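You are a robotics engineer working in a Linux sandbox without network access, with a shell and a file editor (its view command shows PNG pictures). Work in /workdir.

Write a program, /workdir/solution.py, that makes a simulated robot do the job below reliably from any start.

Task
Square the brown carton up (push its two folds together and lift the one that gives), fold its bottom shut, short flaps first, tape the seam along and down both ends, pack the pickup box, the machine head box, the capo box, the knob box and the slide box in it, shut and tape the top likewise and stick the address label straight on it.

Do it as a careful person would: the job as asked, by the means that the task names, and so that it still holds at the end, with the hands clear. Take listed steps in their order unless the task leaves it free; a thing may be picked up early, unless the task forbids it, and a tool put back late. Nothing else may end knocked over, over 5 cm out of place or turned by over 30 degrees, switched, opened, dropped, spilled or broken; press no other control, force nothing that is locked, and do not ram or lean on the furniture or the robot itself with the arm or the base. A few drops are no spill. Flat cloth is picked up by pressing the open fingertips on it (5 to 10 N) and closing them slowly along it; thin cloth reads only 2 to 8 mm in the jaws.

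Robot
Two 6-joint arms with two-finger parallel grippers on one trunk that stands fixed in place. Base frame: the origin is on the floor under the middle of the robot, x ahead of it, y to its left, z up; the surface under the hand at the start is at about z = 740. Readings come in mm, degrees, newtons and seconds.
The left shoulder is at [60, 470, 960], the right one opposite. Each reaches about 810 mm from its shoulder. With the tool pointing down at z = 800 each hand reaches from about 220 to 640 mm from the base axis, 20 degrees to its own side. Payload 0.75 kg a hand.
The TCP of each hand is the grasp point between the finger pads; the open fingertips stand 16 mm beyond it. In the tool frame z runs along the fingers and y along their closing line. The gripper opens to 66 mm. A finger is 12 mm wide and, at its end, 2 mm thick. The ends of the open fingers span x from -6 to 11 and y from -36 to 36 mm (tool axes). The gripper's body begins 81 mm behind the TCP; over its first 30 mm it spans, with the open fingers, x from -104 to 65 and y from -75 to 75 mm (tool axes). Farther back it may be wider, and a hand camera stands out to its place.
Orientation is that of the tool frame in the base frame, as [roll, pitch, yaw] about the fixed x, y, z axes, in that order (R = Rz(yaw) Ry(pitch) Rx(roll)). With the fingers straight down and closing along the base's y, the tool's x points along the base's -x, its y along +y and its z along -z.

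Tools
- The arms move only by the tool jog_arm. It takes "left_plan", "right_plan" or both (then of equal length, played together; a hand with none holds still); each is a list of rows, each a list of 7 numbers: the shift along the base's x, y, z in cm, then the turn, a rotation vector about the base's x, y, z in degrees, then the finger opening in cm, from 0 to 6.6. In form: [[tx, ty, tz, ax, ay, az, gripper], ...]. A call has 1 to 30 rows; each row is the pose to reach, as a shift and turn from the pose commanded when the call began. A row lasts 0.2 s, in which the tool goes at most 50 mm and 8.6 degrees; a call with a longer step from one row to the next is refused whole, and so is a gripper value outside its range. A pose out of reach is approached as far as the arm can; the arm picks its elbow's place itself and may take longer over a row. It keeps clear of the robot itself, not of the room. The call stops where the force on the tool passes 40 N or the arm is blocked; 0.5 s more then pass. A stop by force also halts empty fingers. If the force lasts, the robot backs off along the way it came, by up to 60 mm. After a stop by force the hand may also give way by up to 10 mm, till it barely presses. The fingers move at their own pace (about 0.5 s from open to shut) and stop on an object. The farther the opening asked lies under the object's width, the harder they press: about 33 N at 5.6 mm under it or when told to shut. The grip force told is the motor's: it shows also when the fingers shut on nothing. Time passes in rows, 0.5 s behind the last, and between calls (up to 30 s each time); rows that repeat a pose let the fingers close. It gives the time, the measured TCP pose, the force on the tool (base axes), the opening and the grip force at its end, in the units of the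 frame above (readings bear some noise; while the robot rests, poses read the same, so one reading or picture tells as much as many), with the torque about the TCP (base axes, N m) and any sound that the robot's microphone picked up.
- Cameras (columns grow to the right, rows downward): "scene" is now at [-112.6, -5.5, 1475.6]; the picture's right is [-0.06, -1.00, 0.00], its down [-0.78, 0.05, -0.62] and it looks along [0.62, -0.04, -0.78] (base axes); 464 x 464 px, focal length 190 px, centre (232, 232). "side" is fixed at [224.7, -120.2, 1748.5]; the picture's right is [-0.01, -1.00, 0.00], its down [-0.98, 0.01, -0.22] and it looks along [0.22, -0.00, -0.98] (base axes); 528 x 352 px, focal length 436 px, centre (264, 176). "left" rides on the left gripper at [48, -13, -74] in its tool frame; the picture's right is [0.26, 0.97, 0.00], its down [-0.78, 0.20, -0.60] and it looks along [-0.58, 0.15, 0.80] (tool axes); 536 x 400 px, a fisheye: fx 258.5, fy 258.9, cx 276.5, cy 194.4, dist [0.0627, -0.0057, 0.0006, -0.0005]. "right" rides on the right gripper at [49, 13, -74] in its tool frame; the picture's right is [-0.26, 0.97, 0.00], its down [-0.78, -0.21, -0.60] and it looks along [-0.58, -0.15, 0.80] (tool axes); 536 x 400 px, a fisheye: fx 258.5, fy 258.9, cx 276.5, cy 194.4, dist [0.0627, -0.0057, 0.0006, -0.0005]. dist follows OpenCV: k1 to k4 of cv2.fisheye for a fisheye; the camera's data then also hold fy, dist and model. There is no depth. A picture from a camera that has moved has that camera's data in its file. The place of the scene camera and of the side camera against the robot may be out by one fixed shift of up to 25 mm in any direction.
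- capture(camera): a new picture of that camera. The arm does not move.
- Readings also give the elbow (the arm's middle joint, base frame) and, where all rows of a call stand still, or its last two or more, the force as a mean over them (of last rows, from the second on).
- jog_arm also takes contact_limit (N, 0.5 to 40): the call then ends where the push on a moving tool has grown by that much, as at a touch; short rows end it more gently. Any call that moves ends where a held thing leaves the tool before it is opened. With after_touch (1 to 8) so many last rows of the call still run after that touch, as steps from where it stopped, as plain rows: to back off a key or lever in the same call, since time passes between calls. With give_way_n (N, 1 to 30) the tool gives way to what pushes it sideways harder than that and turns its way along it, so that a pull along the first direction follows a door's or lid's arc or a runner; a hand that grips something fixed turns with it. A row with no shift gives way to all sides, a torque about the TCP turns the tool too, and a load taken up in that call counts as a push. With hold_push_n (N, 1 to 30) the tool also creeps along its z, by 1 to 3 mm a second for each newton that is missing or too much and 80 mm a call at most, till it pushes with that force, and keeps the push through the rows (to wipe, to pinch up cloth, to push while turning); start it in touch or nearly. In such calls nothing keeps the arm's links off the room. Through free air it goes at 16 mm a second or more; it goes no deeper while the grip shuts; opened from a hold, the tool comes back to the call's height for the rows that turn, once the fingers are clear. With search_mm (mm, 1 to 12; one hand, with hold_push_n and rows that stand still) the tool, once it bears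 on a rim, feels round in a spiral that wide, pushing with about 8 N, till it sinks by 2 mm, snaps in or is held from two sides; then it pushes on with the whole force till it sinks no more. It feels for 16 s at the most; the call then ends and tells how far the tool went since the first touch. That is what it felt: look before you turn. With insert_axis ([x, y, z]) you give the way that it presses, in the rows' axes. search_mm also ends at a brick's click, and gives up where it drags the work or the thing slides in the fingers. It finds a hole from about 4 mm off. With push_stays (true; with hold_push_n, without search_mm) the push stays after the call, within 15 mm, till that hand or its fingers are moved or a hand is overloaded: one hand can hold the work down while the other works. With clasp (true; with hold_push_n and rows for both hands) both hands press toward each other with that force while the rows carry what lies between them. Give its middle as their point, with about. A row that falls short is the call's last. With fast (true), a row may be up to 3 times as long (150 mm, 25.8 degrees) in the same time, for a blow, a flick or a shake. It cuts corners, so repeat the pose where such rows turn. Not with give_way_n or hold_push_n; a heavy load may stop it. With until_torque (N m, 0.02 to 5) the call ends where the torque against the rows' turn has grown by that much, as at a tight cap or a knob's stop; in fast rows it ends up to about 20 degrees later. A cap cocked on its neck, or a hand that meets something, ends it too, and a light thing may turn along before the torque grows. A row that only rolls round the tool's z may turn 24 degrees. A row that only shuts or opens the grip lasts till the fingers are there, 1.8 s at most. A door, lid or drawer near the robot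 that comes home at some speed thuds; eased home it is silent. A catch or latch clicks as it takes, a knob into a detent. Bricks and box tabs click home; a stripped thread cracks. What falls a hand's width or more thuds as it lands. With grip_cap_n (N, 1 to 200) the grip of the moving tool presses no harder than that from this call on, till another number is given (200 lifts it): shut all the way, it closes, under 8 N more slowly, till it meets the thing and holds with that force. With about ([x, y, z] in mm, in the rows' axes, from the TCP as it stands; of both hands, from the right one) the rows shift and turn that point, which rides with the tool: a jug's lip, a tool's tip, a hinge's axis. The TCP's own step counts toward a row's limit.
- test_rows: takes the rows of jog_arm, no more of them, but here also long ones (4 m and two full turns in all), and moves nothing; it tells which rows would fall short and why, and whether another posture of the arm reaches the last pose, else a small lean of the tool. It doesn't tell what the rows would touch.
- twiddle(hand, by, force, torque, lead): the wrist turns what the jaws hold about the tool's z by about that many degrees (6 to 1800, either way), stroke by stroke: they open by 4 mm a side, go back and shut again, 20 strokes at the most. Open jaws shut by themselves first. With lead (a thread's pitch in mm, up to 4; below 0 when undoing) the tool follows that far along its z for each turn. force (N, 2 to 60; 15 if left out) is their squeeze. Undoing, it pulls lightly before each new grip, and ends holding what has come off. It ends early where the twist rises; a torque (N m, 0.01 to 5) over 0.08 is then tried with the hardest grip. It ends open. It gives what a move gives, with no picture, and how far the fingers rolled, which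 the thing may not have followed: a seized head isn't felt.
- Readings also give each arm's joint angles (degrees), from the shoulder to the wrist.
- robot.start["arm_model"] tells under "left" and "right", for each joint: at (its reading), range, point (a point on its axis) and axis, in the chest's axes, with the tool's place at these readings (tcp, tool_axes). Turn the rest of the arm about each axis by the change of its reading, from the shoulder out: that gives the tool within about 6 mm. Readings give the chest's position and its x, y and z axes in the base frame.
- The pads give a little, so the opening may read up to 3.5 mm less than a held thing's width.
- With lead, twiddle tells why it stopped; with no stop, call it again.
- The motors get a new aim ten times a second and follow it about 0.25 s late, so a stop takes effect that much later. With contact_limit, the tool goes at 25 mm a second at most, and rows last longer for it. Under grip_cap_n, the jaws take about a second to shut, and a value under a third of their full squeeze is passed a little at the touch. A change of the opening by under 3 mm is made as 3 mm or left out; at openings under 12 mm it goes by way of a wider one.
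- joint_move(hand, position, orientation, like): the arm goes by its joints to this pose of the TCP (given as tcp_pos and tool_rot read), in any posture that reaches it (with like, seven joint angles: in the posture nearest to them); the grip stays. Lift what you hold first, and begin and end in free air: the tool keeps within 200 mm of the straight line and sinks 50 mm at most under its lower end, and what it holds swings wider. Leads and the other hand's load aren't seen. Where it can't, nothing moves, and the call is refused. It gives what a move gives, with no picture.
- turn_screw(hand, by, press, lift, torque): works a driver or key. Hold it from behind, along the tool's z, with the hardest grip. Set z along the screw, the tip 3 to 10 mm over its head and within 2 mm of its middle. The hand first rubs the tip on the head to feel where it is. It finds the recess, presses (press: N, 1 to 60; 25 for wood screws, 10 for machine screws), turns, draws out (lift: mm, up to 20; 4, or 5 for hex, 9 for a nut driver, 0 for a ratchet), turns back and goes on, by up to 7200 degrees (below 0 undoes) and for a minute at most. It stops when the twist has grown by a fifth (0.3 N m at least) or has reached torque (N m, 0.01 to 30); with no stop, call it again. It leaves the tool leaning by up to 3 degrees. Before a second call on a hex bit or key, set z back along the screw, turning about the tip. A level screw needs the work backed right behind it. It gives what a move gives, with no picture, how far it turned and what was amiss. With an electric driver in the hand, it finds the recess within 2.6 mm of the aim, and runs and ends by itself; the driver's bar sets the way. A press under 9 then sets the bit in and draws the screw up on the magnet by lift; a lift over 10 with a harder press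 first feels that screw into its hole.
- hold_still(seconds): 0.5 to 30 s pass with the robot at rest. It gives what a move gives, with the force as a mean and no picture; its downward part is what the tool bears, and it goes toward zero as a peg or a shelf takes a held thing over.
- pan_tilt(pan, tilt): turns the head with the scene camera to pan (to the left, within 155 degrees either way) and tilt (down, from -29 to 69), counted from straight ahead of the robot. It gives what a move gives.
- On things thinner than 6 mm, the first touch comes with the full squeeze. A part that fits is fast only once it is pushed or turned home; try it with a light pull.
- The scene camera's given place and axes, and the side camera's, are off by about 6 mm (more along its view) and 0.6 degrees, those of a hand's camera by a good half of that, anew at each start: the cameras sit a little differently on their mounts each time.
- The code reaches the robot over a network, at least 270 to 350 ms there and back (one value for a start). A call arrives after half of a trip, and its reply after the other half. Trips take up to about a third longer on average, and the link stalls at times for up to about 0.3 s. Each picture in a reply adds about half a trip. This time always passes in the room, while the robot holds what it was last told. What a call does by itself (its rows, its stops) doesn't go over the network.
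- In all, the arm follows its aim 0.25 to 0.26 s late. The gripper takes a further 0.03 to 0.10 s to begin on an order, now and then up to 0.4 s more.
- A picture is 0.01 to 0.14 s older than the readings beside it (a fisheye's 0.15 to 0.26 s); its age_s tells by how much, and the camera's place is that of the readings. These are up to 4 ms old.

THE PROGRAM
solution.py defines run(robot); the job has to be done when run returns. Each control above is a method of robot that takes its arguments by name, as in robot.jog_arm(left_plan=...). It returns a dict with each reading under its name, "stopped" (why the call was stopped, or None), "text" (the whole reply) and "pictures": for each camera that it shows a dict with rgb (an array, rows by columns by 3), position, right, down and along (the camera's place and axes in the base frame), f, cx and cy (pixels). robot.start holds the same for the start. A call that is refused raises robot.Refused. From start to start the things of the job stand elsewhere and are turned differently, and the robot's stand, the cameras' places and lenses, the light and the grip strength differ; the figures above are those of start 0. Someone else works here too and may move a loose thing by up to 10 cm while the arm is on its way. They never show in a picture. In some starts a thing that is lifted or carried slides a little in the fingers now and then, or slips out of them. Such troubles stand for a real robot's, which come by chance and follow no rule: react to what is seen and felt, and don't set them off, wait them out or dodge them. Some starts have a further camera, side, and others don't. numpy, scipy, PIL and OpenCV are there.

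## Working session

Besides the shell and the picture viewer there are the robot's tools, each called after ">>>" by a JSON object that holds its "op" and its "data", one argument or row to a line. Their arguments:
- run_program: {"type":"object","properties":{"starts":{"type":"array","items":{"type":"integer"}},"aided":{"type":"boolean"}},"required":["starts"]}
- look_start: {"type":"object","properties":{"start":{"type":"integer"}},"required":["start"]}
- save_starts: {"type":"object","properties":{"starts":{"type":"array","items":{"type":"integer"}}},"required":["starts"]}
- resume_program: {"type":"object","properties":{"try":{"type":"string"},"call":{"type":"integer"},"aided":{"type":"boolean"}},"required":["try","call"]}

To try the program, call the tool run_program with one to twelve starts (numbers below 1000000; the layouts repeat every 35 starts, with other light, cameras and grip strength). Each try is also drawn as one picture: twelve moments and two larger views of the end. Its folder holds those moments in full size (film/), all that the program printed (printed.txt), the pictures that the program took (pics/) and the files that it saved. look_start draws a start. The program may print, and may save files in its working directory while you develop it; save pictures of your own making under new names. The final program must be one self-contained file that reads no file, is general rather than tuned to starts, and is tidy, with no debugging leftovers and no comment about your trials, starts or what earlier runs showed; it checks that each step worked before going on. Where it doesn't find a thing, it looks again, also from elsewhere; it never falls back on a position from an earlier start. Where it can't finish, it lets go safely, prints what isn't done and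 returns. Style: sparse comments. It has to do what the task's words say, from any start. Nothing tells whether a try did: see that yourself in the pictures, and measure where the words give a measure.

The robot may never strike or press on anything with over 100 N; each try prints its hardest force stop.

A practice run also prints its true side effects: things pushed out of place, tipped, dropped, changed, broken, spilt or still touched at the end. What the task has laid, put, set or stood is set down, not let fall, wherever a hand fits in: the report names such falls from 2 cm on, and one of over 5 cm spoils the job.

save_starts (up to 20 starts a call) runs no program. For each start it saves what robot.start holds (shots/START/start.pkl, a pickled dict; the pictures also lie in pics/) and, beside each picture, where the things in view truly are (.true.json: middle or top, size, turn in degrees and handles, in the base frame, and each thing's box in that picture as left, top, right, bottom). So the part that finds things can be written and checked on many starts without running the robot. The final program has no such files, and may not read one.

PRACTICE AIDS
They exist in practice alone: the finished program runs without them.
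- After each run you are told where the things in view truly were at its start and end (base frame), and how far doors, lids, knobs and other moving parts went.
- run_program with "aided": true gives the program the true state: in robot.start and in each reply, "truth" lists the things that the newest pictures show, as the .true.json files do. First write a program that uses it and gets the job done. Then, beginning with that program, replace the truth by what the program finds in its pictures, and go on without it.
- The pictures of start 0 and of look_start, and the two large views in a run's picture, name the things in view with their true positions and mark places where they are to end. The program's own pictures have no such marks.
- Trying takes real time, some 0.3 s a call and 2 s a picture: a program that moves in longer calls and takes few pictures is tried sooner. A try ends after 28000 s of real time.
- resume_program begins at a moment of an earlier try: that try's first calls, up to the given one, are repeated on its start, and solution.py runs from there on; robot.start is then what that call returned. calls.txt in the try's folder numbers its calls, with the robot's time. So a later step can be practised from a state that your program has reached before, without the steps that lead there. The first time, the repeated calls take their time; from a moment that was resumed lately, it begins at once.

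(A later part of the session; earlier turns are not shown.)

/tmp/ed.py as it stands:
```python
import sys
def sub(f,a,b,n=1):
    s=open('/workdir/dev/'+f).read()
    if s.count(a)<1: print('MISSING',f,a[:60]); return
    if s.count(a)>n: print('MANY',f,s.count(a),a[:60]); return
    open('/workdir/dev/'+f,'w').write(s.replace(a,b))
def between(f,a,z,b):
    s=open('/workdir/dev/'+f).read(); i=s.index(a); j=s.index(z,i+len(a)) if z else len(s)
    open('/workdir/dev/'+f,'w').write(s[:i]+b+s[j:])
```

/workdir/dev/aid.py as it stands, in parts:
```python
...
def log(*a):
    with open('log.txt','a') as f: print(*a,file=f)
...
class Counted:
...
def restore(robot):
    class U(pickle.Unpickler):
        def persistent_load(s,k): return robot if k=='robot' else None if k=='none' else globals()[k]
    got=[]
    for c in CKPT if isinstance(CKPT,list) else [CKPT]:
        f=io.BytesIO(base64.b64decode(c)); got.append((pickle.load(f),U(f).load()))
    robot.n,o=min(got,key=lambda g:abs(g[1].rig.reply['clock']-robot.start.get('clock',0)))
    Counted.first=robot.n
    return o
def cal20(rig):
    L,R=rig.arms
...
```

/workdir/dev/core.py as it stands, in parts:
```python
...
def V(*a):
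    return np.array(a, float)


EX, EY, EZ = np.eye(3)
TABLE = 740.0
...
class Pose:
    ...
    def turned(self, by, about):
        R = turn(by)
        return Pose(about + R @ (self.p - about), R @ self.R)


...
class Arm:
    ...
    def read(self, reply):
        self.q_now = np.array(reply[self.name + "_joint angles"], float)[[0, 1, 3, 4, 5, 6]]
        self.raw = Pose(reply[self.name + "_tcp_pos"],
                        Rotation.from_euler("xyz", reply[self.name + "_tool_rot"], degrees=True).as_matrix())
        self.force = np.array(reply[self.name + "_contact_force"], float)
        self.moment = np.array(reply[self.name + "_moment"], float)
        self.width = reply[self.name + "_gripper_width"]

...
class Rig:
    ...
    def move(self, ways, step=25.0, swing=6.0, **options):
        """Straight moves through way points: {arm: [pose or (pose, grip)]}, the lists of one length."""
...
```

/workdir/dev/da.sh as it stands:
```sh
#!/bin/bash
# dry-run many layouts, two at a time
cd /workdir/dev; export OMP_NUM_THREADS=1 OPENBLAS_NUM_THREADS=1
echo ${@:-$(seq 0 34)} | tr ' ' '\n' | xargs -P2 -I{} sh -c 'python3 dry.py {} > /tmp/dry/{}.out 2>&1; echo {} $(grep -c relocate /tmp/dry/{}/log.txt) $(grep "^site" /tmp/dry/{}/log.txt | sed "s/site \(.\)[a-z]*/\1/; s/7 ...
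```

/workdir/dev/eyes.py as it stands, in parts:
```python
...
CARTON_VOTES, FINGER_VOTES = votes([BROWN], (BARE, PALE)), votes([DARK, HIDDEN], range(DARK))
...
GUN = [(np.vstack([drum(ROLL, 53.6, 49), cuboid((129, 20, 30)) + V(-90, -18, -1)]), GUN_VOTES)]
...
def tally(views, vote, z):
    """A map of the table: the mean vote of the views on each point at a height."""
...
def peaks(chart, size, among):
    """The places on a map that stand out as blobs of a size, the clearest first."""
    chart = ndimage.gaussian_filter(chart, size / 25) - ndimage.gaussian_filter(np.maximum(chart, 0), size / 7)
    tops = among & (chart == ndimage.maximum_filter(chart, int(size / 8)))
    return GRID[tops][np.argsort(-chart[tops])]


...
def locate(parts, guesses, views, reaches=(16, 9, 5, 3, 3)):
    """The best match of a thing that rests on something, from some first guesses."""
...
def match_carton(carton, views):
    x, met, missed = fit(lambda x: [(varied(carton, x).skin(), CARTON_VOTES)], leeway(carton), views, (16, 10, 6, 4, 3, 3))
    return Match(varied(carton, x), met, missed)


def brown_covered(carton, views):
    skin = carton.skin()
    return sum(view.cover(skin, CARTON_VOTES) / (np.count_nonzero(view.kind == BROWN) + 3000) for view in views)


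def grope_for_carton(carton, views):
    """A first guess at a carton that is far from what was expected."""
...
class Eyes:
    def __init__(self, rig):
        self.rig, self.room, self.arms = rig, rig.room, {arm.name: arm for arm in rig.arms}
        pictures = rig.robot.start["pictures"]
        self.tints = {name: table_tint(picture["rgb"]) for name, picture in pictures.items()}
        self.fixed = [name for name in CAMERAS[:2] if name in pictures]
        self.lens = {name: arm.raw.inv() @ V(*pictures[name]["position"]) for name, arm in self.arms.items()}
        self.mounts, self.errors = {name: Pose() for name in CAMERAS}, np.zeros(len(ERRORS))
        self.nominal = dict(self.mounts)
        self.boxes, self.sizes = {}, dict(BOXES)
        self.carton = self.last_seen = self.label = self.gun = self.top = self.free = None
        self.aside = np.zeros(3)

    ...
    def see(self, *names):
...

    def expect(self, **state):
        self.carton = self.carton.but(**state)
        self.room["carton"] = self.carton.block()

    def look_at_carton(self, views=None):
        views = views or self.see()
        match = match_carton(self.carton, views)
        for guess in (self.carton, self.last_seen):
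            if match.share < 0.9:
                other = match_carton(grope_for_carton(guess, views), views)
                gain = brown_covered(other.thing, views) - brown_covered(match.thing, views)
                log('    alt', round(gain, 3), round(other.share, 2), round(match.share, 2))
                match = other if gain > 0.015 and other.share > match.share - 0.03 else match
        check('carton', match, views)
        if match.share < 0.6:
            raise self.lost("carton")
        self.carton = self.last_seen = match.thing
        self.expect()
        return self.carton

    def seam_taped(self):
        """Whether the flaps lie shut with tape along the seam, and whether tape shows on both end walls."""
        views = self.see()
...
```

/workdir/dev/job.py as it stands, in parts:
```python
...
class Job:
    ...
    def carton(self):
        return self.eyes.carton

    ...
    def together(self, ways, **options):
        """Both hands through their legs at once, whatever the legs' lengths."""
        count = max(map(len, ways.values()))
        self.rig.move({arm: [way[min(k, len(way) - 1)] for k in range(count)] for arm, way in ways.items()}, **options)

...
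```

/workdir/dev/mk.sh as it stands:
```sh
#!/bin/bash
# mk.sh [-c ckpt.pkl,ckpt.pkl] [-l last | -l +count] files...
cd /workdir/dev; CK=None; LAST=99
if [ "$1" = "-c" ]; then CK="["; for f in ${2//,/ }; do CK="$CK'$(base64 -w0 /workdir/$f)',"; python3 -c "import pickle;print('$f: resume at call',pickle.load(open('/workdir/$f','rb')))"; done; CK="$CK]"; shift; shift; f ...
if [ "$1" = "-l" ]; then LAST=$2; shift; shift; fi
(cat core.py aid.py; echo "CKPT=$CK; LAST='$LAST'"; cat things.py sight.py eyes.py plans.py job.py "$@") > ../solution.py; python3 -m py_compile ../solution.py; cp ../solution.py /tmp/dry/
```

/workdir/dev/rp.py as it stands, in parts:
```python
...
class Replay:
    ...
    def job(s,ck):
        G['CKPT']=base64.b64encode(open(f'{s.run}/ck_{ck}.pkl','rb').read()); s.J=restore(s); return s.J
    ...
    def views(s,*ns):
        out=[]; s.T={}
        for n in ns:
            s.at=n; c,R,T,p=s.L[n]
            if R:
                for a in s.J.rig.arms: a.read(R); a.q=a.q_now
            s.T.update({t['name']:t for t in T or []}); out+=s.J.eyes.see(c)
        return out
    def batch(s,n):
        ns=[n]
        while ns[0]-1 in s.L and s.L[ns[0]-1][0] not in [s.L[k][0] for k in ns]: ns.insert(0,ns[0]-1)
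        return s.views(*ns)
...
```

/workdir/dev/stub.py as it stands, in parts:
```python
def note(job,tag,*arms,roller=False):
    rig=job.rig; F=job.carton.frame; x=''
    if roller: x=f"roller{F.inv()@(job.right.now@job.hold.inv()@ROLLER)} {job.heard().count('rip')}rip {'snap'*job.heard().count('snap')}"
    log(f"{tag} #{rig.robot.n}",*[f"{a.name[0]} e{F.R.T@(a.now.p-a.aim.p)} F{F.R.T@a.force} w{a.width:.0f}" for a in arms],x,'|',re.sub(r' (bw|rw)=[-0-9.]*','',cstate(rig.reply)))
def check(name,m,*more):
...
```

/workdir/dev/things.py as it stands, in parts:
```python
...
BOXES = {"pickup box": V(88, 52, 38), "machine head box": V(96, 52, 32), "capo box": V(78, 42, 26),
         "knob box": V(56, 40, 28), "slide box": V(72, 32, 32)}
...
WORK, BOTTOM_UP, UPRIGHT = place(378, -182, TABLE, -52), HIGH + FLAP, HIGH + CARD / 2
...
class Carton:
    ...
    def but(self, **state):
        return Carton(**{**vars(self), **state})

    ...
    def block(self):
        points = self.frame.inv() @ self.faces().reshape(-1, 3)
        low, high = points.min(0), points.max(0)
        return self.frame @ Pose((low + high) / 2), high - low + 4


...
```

View /workdir/v/a.png

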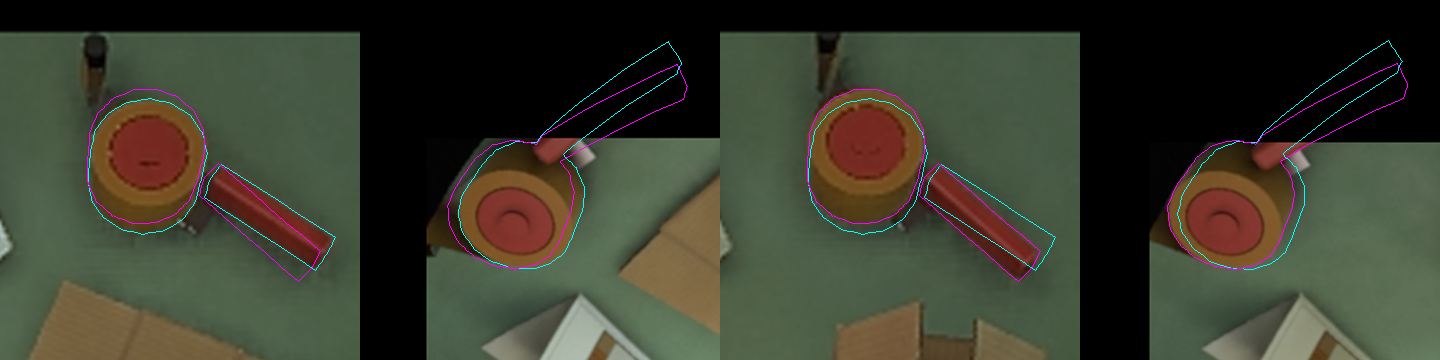

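```bash
cd /workdir; cat > /tmp/a.py <<'E'
exec(open('/workdir/dev/rp.py').read())
R=Replay('082_start8'); J=R.job(5); g0=J.eyes.gun; last=None
for n in sorted(k for k in R.L if 50<k<380 and R.L[k][0]=='side'):
    m=locate(GUN,[g0],R.views(n)); s=(round(m.thing.yaw/4))
    if s!=last and m.met>12: print(n,m.thing.p,round(m.thing.yaw),round(m.met)); last=s
E
python3 /tmp/a.py; awk '/===== 1/,/===== 3/' runs/082_start8/log.txt | grep -vE "see (pick|mach|capo|knob|slide)|begin (aim|pick|set_down)|gripped|^over|^down" | /tmp/f 150 | tail -32
```

```text
52 [ 577.5 -480.9  769. ] -1 37
252 [ 584.3 -483.6  769. ] -9 38
begin drag left 2.3 [12] 120 [55.5 49.7 57.1 -2. 50.1 2. ]
begin drag right 1.7 [0] 120 [ 22.6 15.8 114.6 1.5 41.8 -3. ]
drag1 #216 l e[3.1 0.8 6.9] F[-9.6 -7.2 11.1] w40 r e[ 1.3 -1.4 2.3] F[ 4.2 -3.4 15.8] w40 | C[427, -124, 742] yaw-91.4 lw=2
drag2 #217 l e[5. 2.1 7. ] F[7.8 4.2 1. ] w40 r e[-0.3 3.1 3.4] F[-2.1 4.7 0. ] w40 | C[414, -116, 742] yaw-98.4
 see carton #224 226/4 [ 417.1 -115.4] -97 L skew 3(2.0) flaps [-0. -0. 0. -0.]([0.0, -0.0, None, 0.4]) err[ 2.4 -0.1] -0.3
CHECKPOINT 2 224
===== 2 square the carton up t 434.2 call 224
 see carton #228 225/5 [ 417. -115.6] -97 L skew 3(2.0) flaps [-0. -0. 0. -0.]([0.0, -0.0, None, 0.4]) err[ 2.3 -0.2] -0.3
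begin set_stop left 1.4 [1] 10 [41.3 43.6 74.7 34.4 49.9 13.6]
begin set_stop right 36.2 [1] 3 [ -19.1 20.1 128.2 55.7 58.7 -142.5]
 see carton #236 186/0 [ 416.2 -115.6] -97 L skew 2(2.0) flaps [-0. -0. -0. -0.]([0.0, -0.0, 0.1, None]) err[ 1.5 -0.2] -0.2
felt #241 l e[0.3 1.3 6.5] F[ -8.7 -11.3 12.6] w0 | C[415, -116, 742] yaw-97 lw=2 
stop #242 l e[0.2 0.5 6.7] F[-10.1 -8.3 10.2] w0 | C[415, -120, 742] yaw-97 lw=2 
touch #243 l e[-1.5 4.1 6.5] F[-13.2 -8.4 16.5] w0 r e[11.5 9.3 6.8] F[17.9 1.5 8. ] w66 | C[416, -118, 742] yaw-98 l
lifted #245 l e[-14.8 16.1 6.6] F[-17.6 -2.7 13. ] w0 r e[2.6 1.8 1.5] F[ 2.8 -0.3 -2.2] w66 | C[430, -107, 743] yaw-98.4 ltf=
swung #246 l e[-5.8 7.3 5.5] F[-0.7 3. -2.3] w0 r e[-0.6 1.6 2.6] F[ 2.7 -3.3 3.7] w66 | C[425, -113, 743] yaw-96 tilt1.4 lw
 see carton #254 227/3 [ 422.4 -115.5] -97 L skew 27(27.1) flaps [-0. -0. -0. -0.]([0.0, -0.0, None, 0.4]) err[ 2.8 -0.2] -0.3
begin set_stop left 1.4 [1] 10 [40.9 44.3 73.3 34.1 50.7 13.8]
begin set_stop right 0.9 [0] 6 [-20.3 13.8 125.8 58.3 72. -48. ]
 see carton #261 192/7 [ 422.1 -115.1] -97 L skew 27(27.1) flaps [-0. -0. -0. -0.]([0.0, -0.0, 0.7, None]) err[2.4 0.3] -0.1
felt #265 l e[0.1 2.5 6.4] F[-10. -12.7 11.6] w0 | C[420, -115, 742] yaw-97 lw=27.1 
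stop #266 l e[-0.4 3.2 5.5] F[-2. -3.9 3.6] w0 | C[420, -116, 742] yaw-97 lw=26.5 
arc #268 l e[0.2 4.2 5.4] F[-8.9 -8.8 8.1] w0 r e[3.5 4. 7.7] F[ 7.2 -3.9 2.7] w46 | C[421, -118, 743] yaw-97 lw=91.2 rbf=
cradled #272 l e[-0.2 5. 5.1] F[-7.1 -8.1 10.7] w0 r e[-3.4 5. 17.9] F[ 4.2 -4.4 21.2] w47 | C[422, -118, 742] yaw-97 lw
begin crease left 1.5 [0] 9 [ 61.1 17.1 133.2 24.3 -39.4 -11.5]
 see carton #282 141/9 [ 424.5 -119.] -97 L skew 91(91.4) flaps [-1. 1. -4. -2.]([0.0, -0.0, 0.7, 0.4]) err[ 2.9 -0.6] 0.3
begin crease left 0.0 [0] 9 [ 61.6 17.6 132.2 25.8 -39.1 -12.4]
creased #285 l e[ 1.7 -5.6 -4. ] F[-6.9 -8.1 2.3] w0 r e[-1.8 7.6 17.7] F[ 5. -0.2 20.6] w46 | C[432, -116, 742] yaw-101.2 fbf=
STOP stopped in row 4 (right hand): the held thing left the tool; the commanded pose is now the measured one []
 see carton #296 183/11 [ 432.2 -120.6] -102 L skew 84(84.0) flaps [49. 1. -3. -6.]([46.0, -0.0, None, -0.2])
CHECKPOINT 3 296
===== 3 stand it bottom up t 569.7 call 296
```

```bash
cd /workdir; python3 - <<'E'
exec(open('/tmp/ed.py').read())
between('job.py','''        if carton.flaps[0] > 25:
            rig.move({left: [first[1][1]''','''        note(self, 'short flaps\'''','''        way = [first[1][1] + EZ * 50] * 2 + first[1][2:] if carton.flaps[0] > 25 else first[0][1:] + first[1]
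        self.together({left: way, right: second[0][1:] + second[1]}, step=8)
''')
E
for r in 082_start13 082_start4 082_start6 075_start26 082_start26; do echo $r; grep -E "see carton" runs/$r/log.txt | awk '{split($4,a,"/"); if (a[2]>0.25*a[1]) print}' | cut -c1-175 | head -5; tail -2 runs/$r/printed.txt | cut -c1-150; done
```

```text
082_start13
  see carton #604 79/42 [316.3  86.8 922. ] -36 S skew 85(88.1) flaps [90. 93. 96. 92.]([89.7, 89.7, 89.8, 89.8]) err[-56.6 -64.4] -3.4
  see carton #636 77/95 [ 367.4 -193.1  922. ] -54 S skew 86(88.0) flaps [90. 95. 96. 97.]([89.7, None, 89.7, None]) err[-74.3 -41.5] -1.9
  see carton #642 82/92 [ 368.7 -190.8  922. ] -52 S skew 85(88.0) flaps [ 90.  95.  96. 103.]([89.7, None, 89.7, 89.5]) err[-74.1 -37.6] -0.2
  see carton #648 87/99 [ 361.7 -195.9  922. ] -58 S skew 88(88.0) flaps [90. 94. 97. 97.]([89.7, 89.7, 89.7, None]) err[-78.3 -46.3] -6.5
  see carton #652 89/107 [ 361.1 -196.3  922. ] -58 S skew 87(88.0) flaps [ 90.  94.  97. 101.]([89.7, 89.7, 89.7, None]) err[-79.4 -46. ] -6.2
trying again: the carton isn't to be seen
TROUBLE 6 the carton isn't turned over
082_start4
  see carton #385 105/44 [ 360.2 -257.9  740. ] -146 L skew 92(None) flaps [ 6.  2.  2. 13.]([35.0, -0.0, None, -9.4]) err[ 9.6 -5.8] -92.3
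  see carton #397 112/39 [ 373.6 -275.8  740. ] -147 L skew 92(None) flaps [ 5.  2.  2. 15.]([35.1, -0.0, None, -9.4])
  see carton #401 102/49 [ 373.5 -278.6  740. ] -146 L skew 92(None) flaps [-0.  2.  0. 14.]([35.1, -0.0, None, -9.4])
  see carton #405 103/41 [ 373.7 -278.4  740. ] -146 L skew 92(None) flaps [-0.  2.  0. 14.]([35.1, -0.0, None, -9.4])
  see carton #409 103/46 [ 373.8 -278.9  740. ] -146 L skew 92(None) flaps [-1.  2. -0. 14.]([35.1, -0.0, None, -9.4])
trying again: the left arm can't work at [430.  57. 862.]
TROUBLE 3 the carton isn't stood on end
082_start6
trying again: the left arm can't work at [ 449. -105.  769.]
trying again: the left arm can't work at [ 450. -105.  769.]
075_start26
  see carton #450 86/81 [ 349.6 -287.   740. ] -152 L skew 91(None) flaps [29.  3.  5. 10.]([32.0, -0.0, -0.9, -7.0]) err[ 5.5 -2. ] -92.2
  see carton #457 91/74 [ 349.9 -287.1  740. ] -152 L skew 91(84.1) flaps [30. -2.  4. 10.]([32.0, -0.0, -0.9, -7.0])
  see carton #461 83/91 [ 350.1 -286.5  740. ] -152 L skew 92(84.1) flaps [ 31.  -2.   5. -19.]([32.0, -0.0, -0.9, -7.0])
trying again: the right arm can't work at [ 448. -139. 1047.]
TROUBLE 3 the carton isn't stood on end
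082_start26
trying again: the left arm can't work at [ 397. -103.  769.]
TROUBLE 2 the carton doesn't square up
```

```bash
cd /workdir; python3 - <<'E'
exec(open('/tmp/ed.py').read())
between('eyes.py','''    def expect(self, **state):''','''        check('carton', match, views)''','''    def expect(self, **state):
        self.carton = self.carton.but(**state)
        self.ways[self.carton.standing] = self.carton
        self.room["carton"] = self.carton.block()

    def search_carton(self, way, views):
        """A first guess at the carton anywhere on the table, lying or standing in some way."""
        spot = peaks(tally(views, CARTON_VOTES, TABLE + 80), 240, self.top)[0]
        frame = way.frame + (spot - way.block()[0].p) * V(1, 1, 0)
        return max((way.but(frame=frame.turned(EZ * yaw, spot)) for yaw in range(-90, 91, 15)),
                   key=lambda guess: brown_covered(guess, views))

    def look_at_carton(self, views=None):
        views = views or self.see()
        match = match_carton(self.carton, views)
        for k, guess in enumerate((self.carton, self.last_seen, *self.ways.values())):
            if match.share < (0.9 if k < 2 else 0.78):
                other = match_carton(grope_for_carton(guess if k < 2 else self.search_carton(guess, views), views), views)
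                gain = brown_covered(other.thing, views) - brown_covered(match.thing, views)
                log('    alt', k, round(gain, 3), round(other.share, 2), round(match.share, 2))
                match = other if gain > 0.015 and other.share > match.share - 0.03 else match
''')
sub('eyes.py','self.boxes, self.sizes = {}, dict(BOXES)','self.boxes, self.sizes, self.ways = {}, dict(BOXES), {}')
sub('aid.py','''    Counted.first=robot.n
''','''    Counted.first=robot.n
    o.eyes.__dict__.setdefault('ways',{})
''')
E
dev/mk.sh stub.py; cat > /tmp/a.py <<'E'
exec(open('/workdir/dev/rp.py').read())
import time
for run,ck,n,st in (('082_start13',6,604,dict(standing=False,flaps=(0,0,0,0),floored=True)),('082_start13',6,636,dict(standing=False,flaps=(0,0,0,0),floored=True)),('082_start4',3,385,dict(standing=True)),('075_start26',3,450,dict(standing=True))):
    R=Replay(run); J=R.job(ck); e=J.eyes; e.expect()
    e.expect(frame=J.lying if not st['standing'] else J.work+EZ*BOTTOM_UP,**st)
    open('log.txt','w').close(); t=time.time(); v=R.batch(n)
    try: c=e.look_at_carton(v)
    except Mishap as m: print(m)
    print(run,n,round(time.time()-t,1),R.T.get('brown carton',{}).get('centre'),R.T.get('brown carton',{}).get('yaw'),R.T.get('brown carton',{}).get('tilt')); print(open('log.txt').read()[:700])
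E
python3 /tmp/a.py
```

```text
082_start13 604 2.5 [338.0, 105.0, 928.0] -33.0 170
    alt 0 4.583 0.31 0.05
    alt 1 0.126 0.45 0.31
    alt 2 0.184 0.66 0.45
    alt 3 -0.007 0.51 0.66
  see carton #0 82/41 [316.2  86.7 922. ] -36 S skew 85(None) flaps [90. 90. 97. 93.]([None, None, None, None])

082_start13 636 1.4 [403.0, -175.0, 905.0] -52.0 180
    alt 0 0.001 0.8 0.8
    alt 1 -0.101 0.4 0.8
  see carton #0 145/36 [ 398.6 -177.1  740. ] -52 L skew 88(None) flaps [ 1. -3.  2.  0.]([None, None, None, None])

082_start4 385 2.9 [349.0, -253.0, 743.0] -54.0 1
    alt 0 0.422 0.5 0.31
    alt 1 0.317 0.72 0.5
    alt 2 -0.006 0.69 0.72
    alt 3 -0.356 0.41 0.72
  see carton #0 101/39 [ 359.9 -257.8  740. ] -146 L skew 92(None) flaps [ 5.  2.  2. 13.]([None, None, None, None])

075_start26 450 2.3 [344.0, -285.0, 742.0] -60.0 0
    alt 0 0.377 0.26 0.35
    alt 1 0.738 0.53 0.35
    alt 2 0.101 0.82 0.53
  see carton #0 151/32 [ 339.5 -286.5  740. ] -60 L skew 84(None) flaps [45.  1. -6. -8.]([None, None, None, None])
```

```bash
cd /workdir/dev; ./mk.sh stub.py; (./da.sh > /tmp/da.out 2>&1 &)
```

```text
(no output)
```

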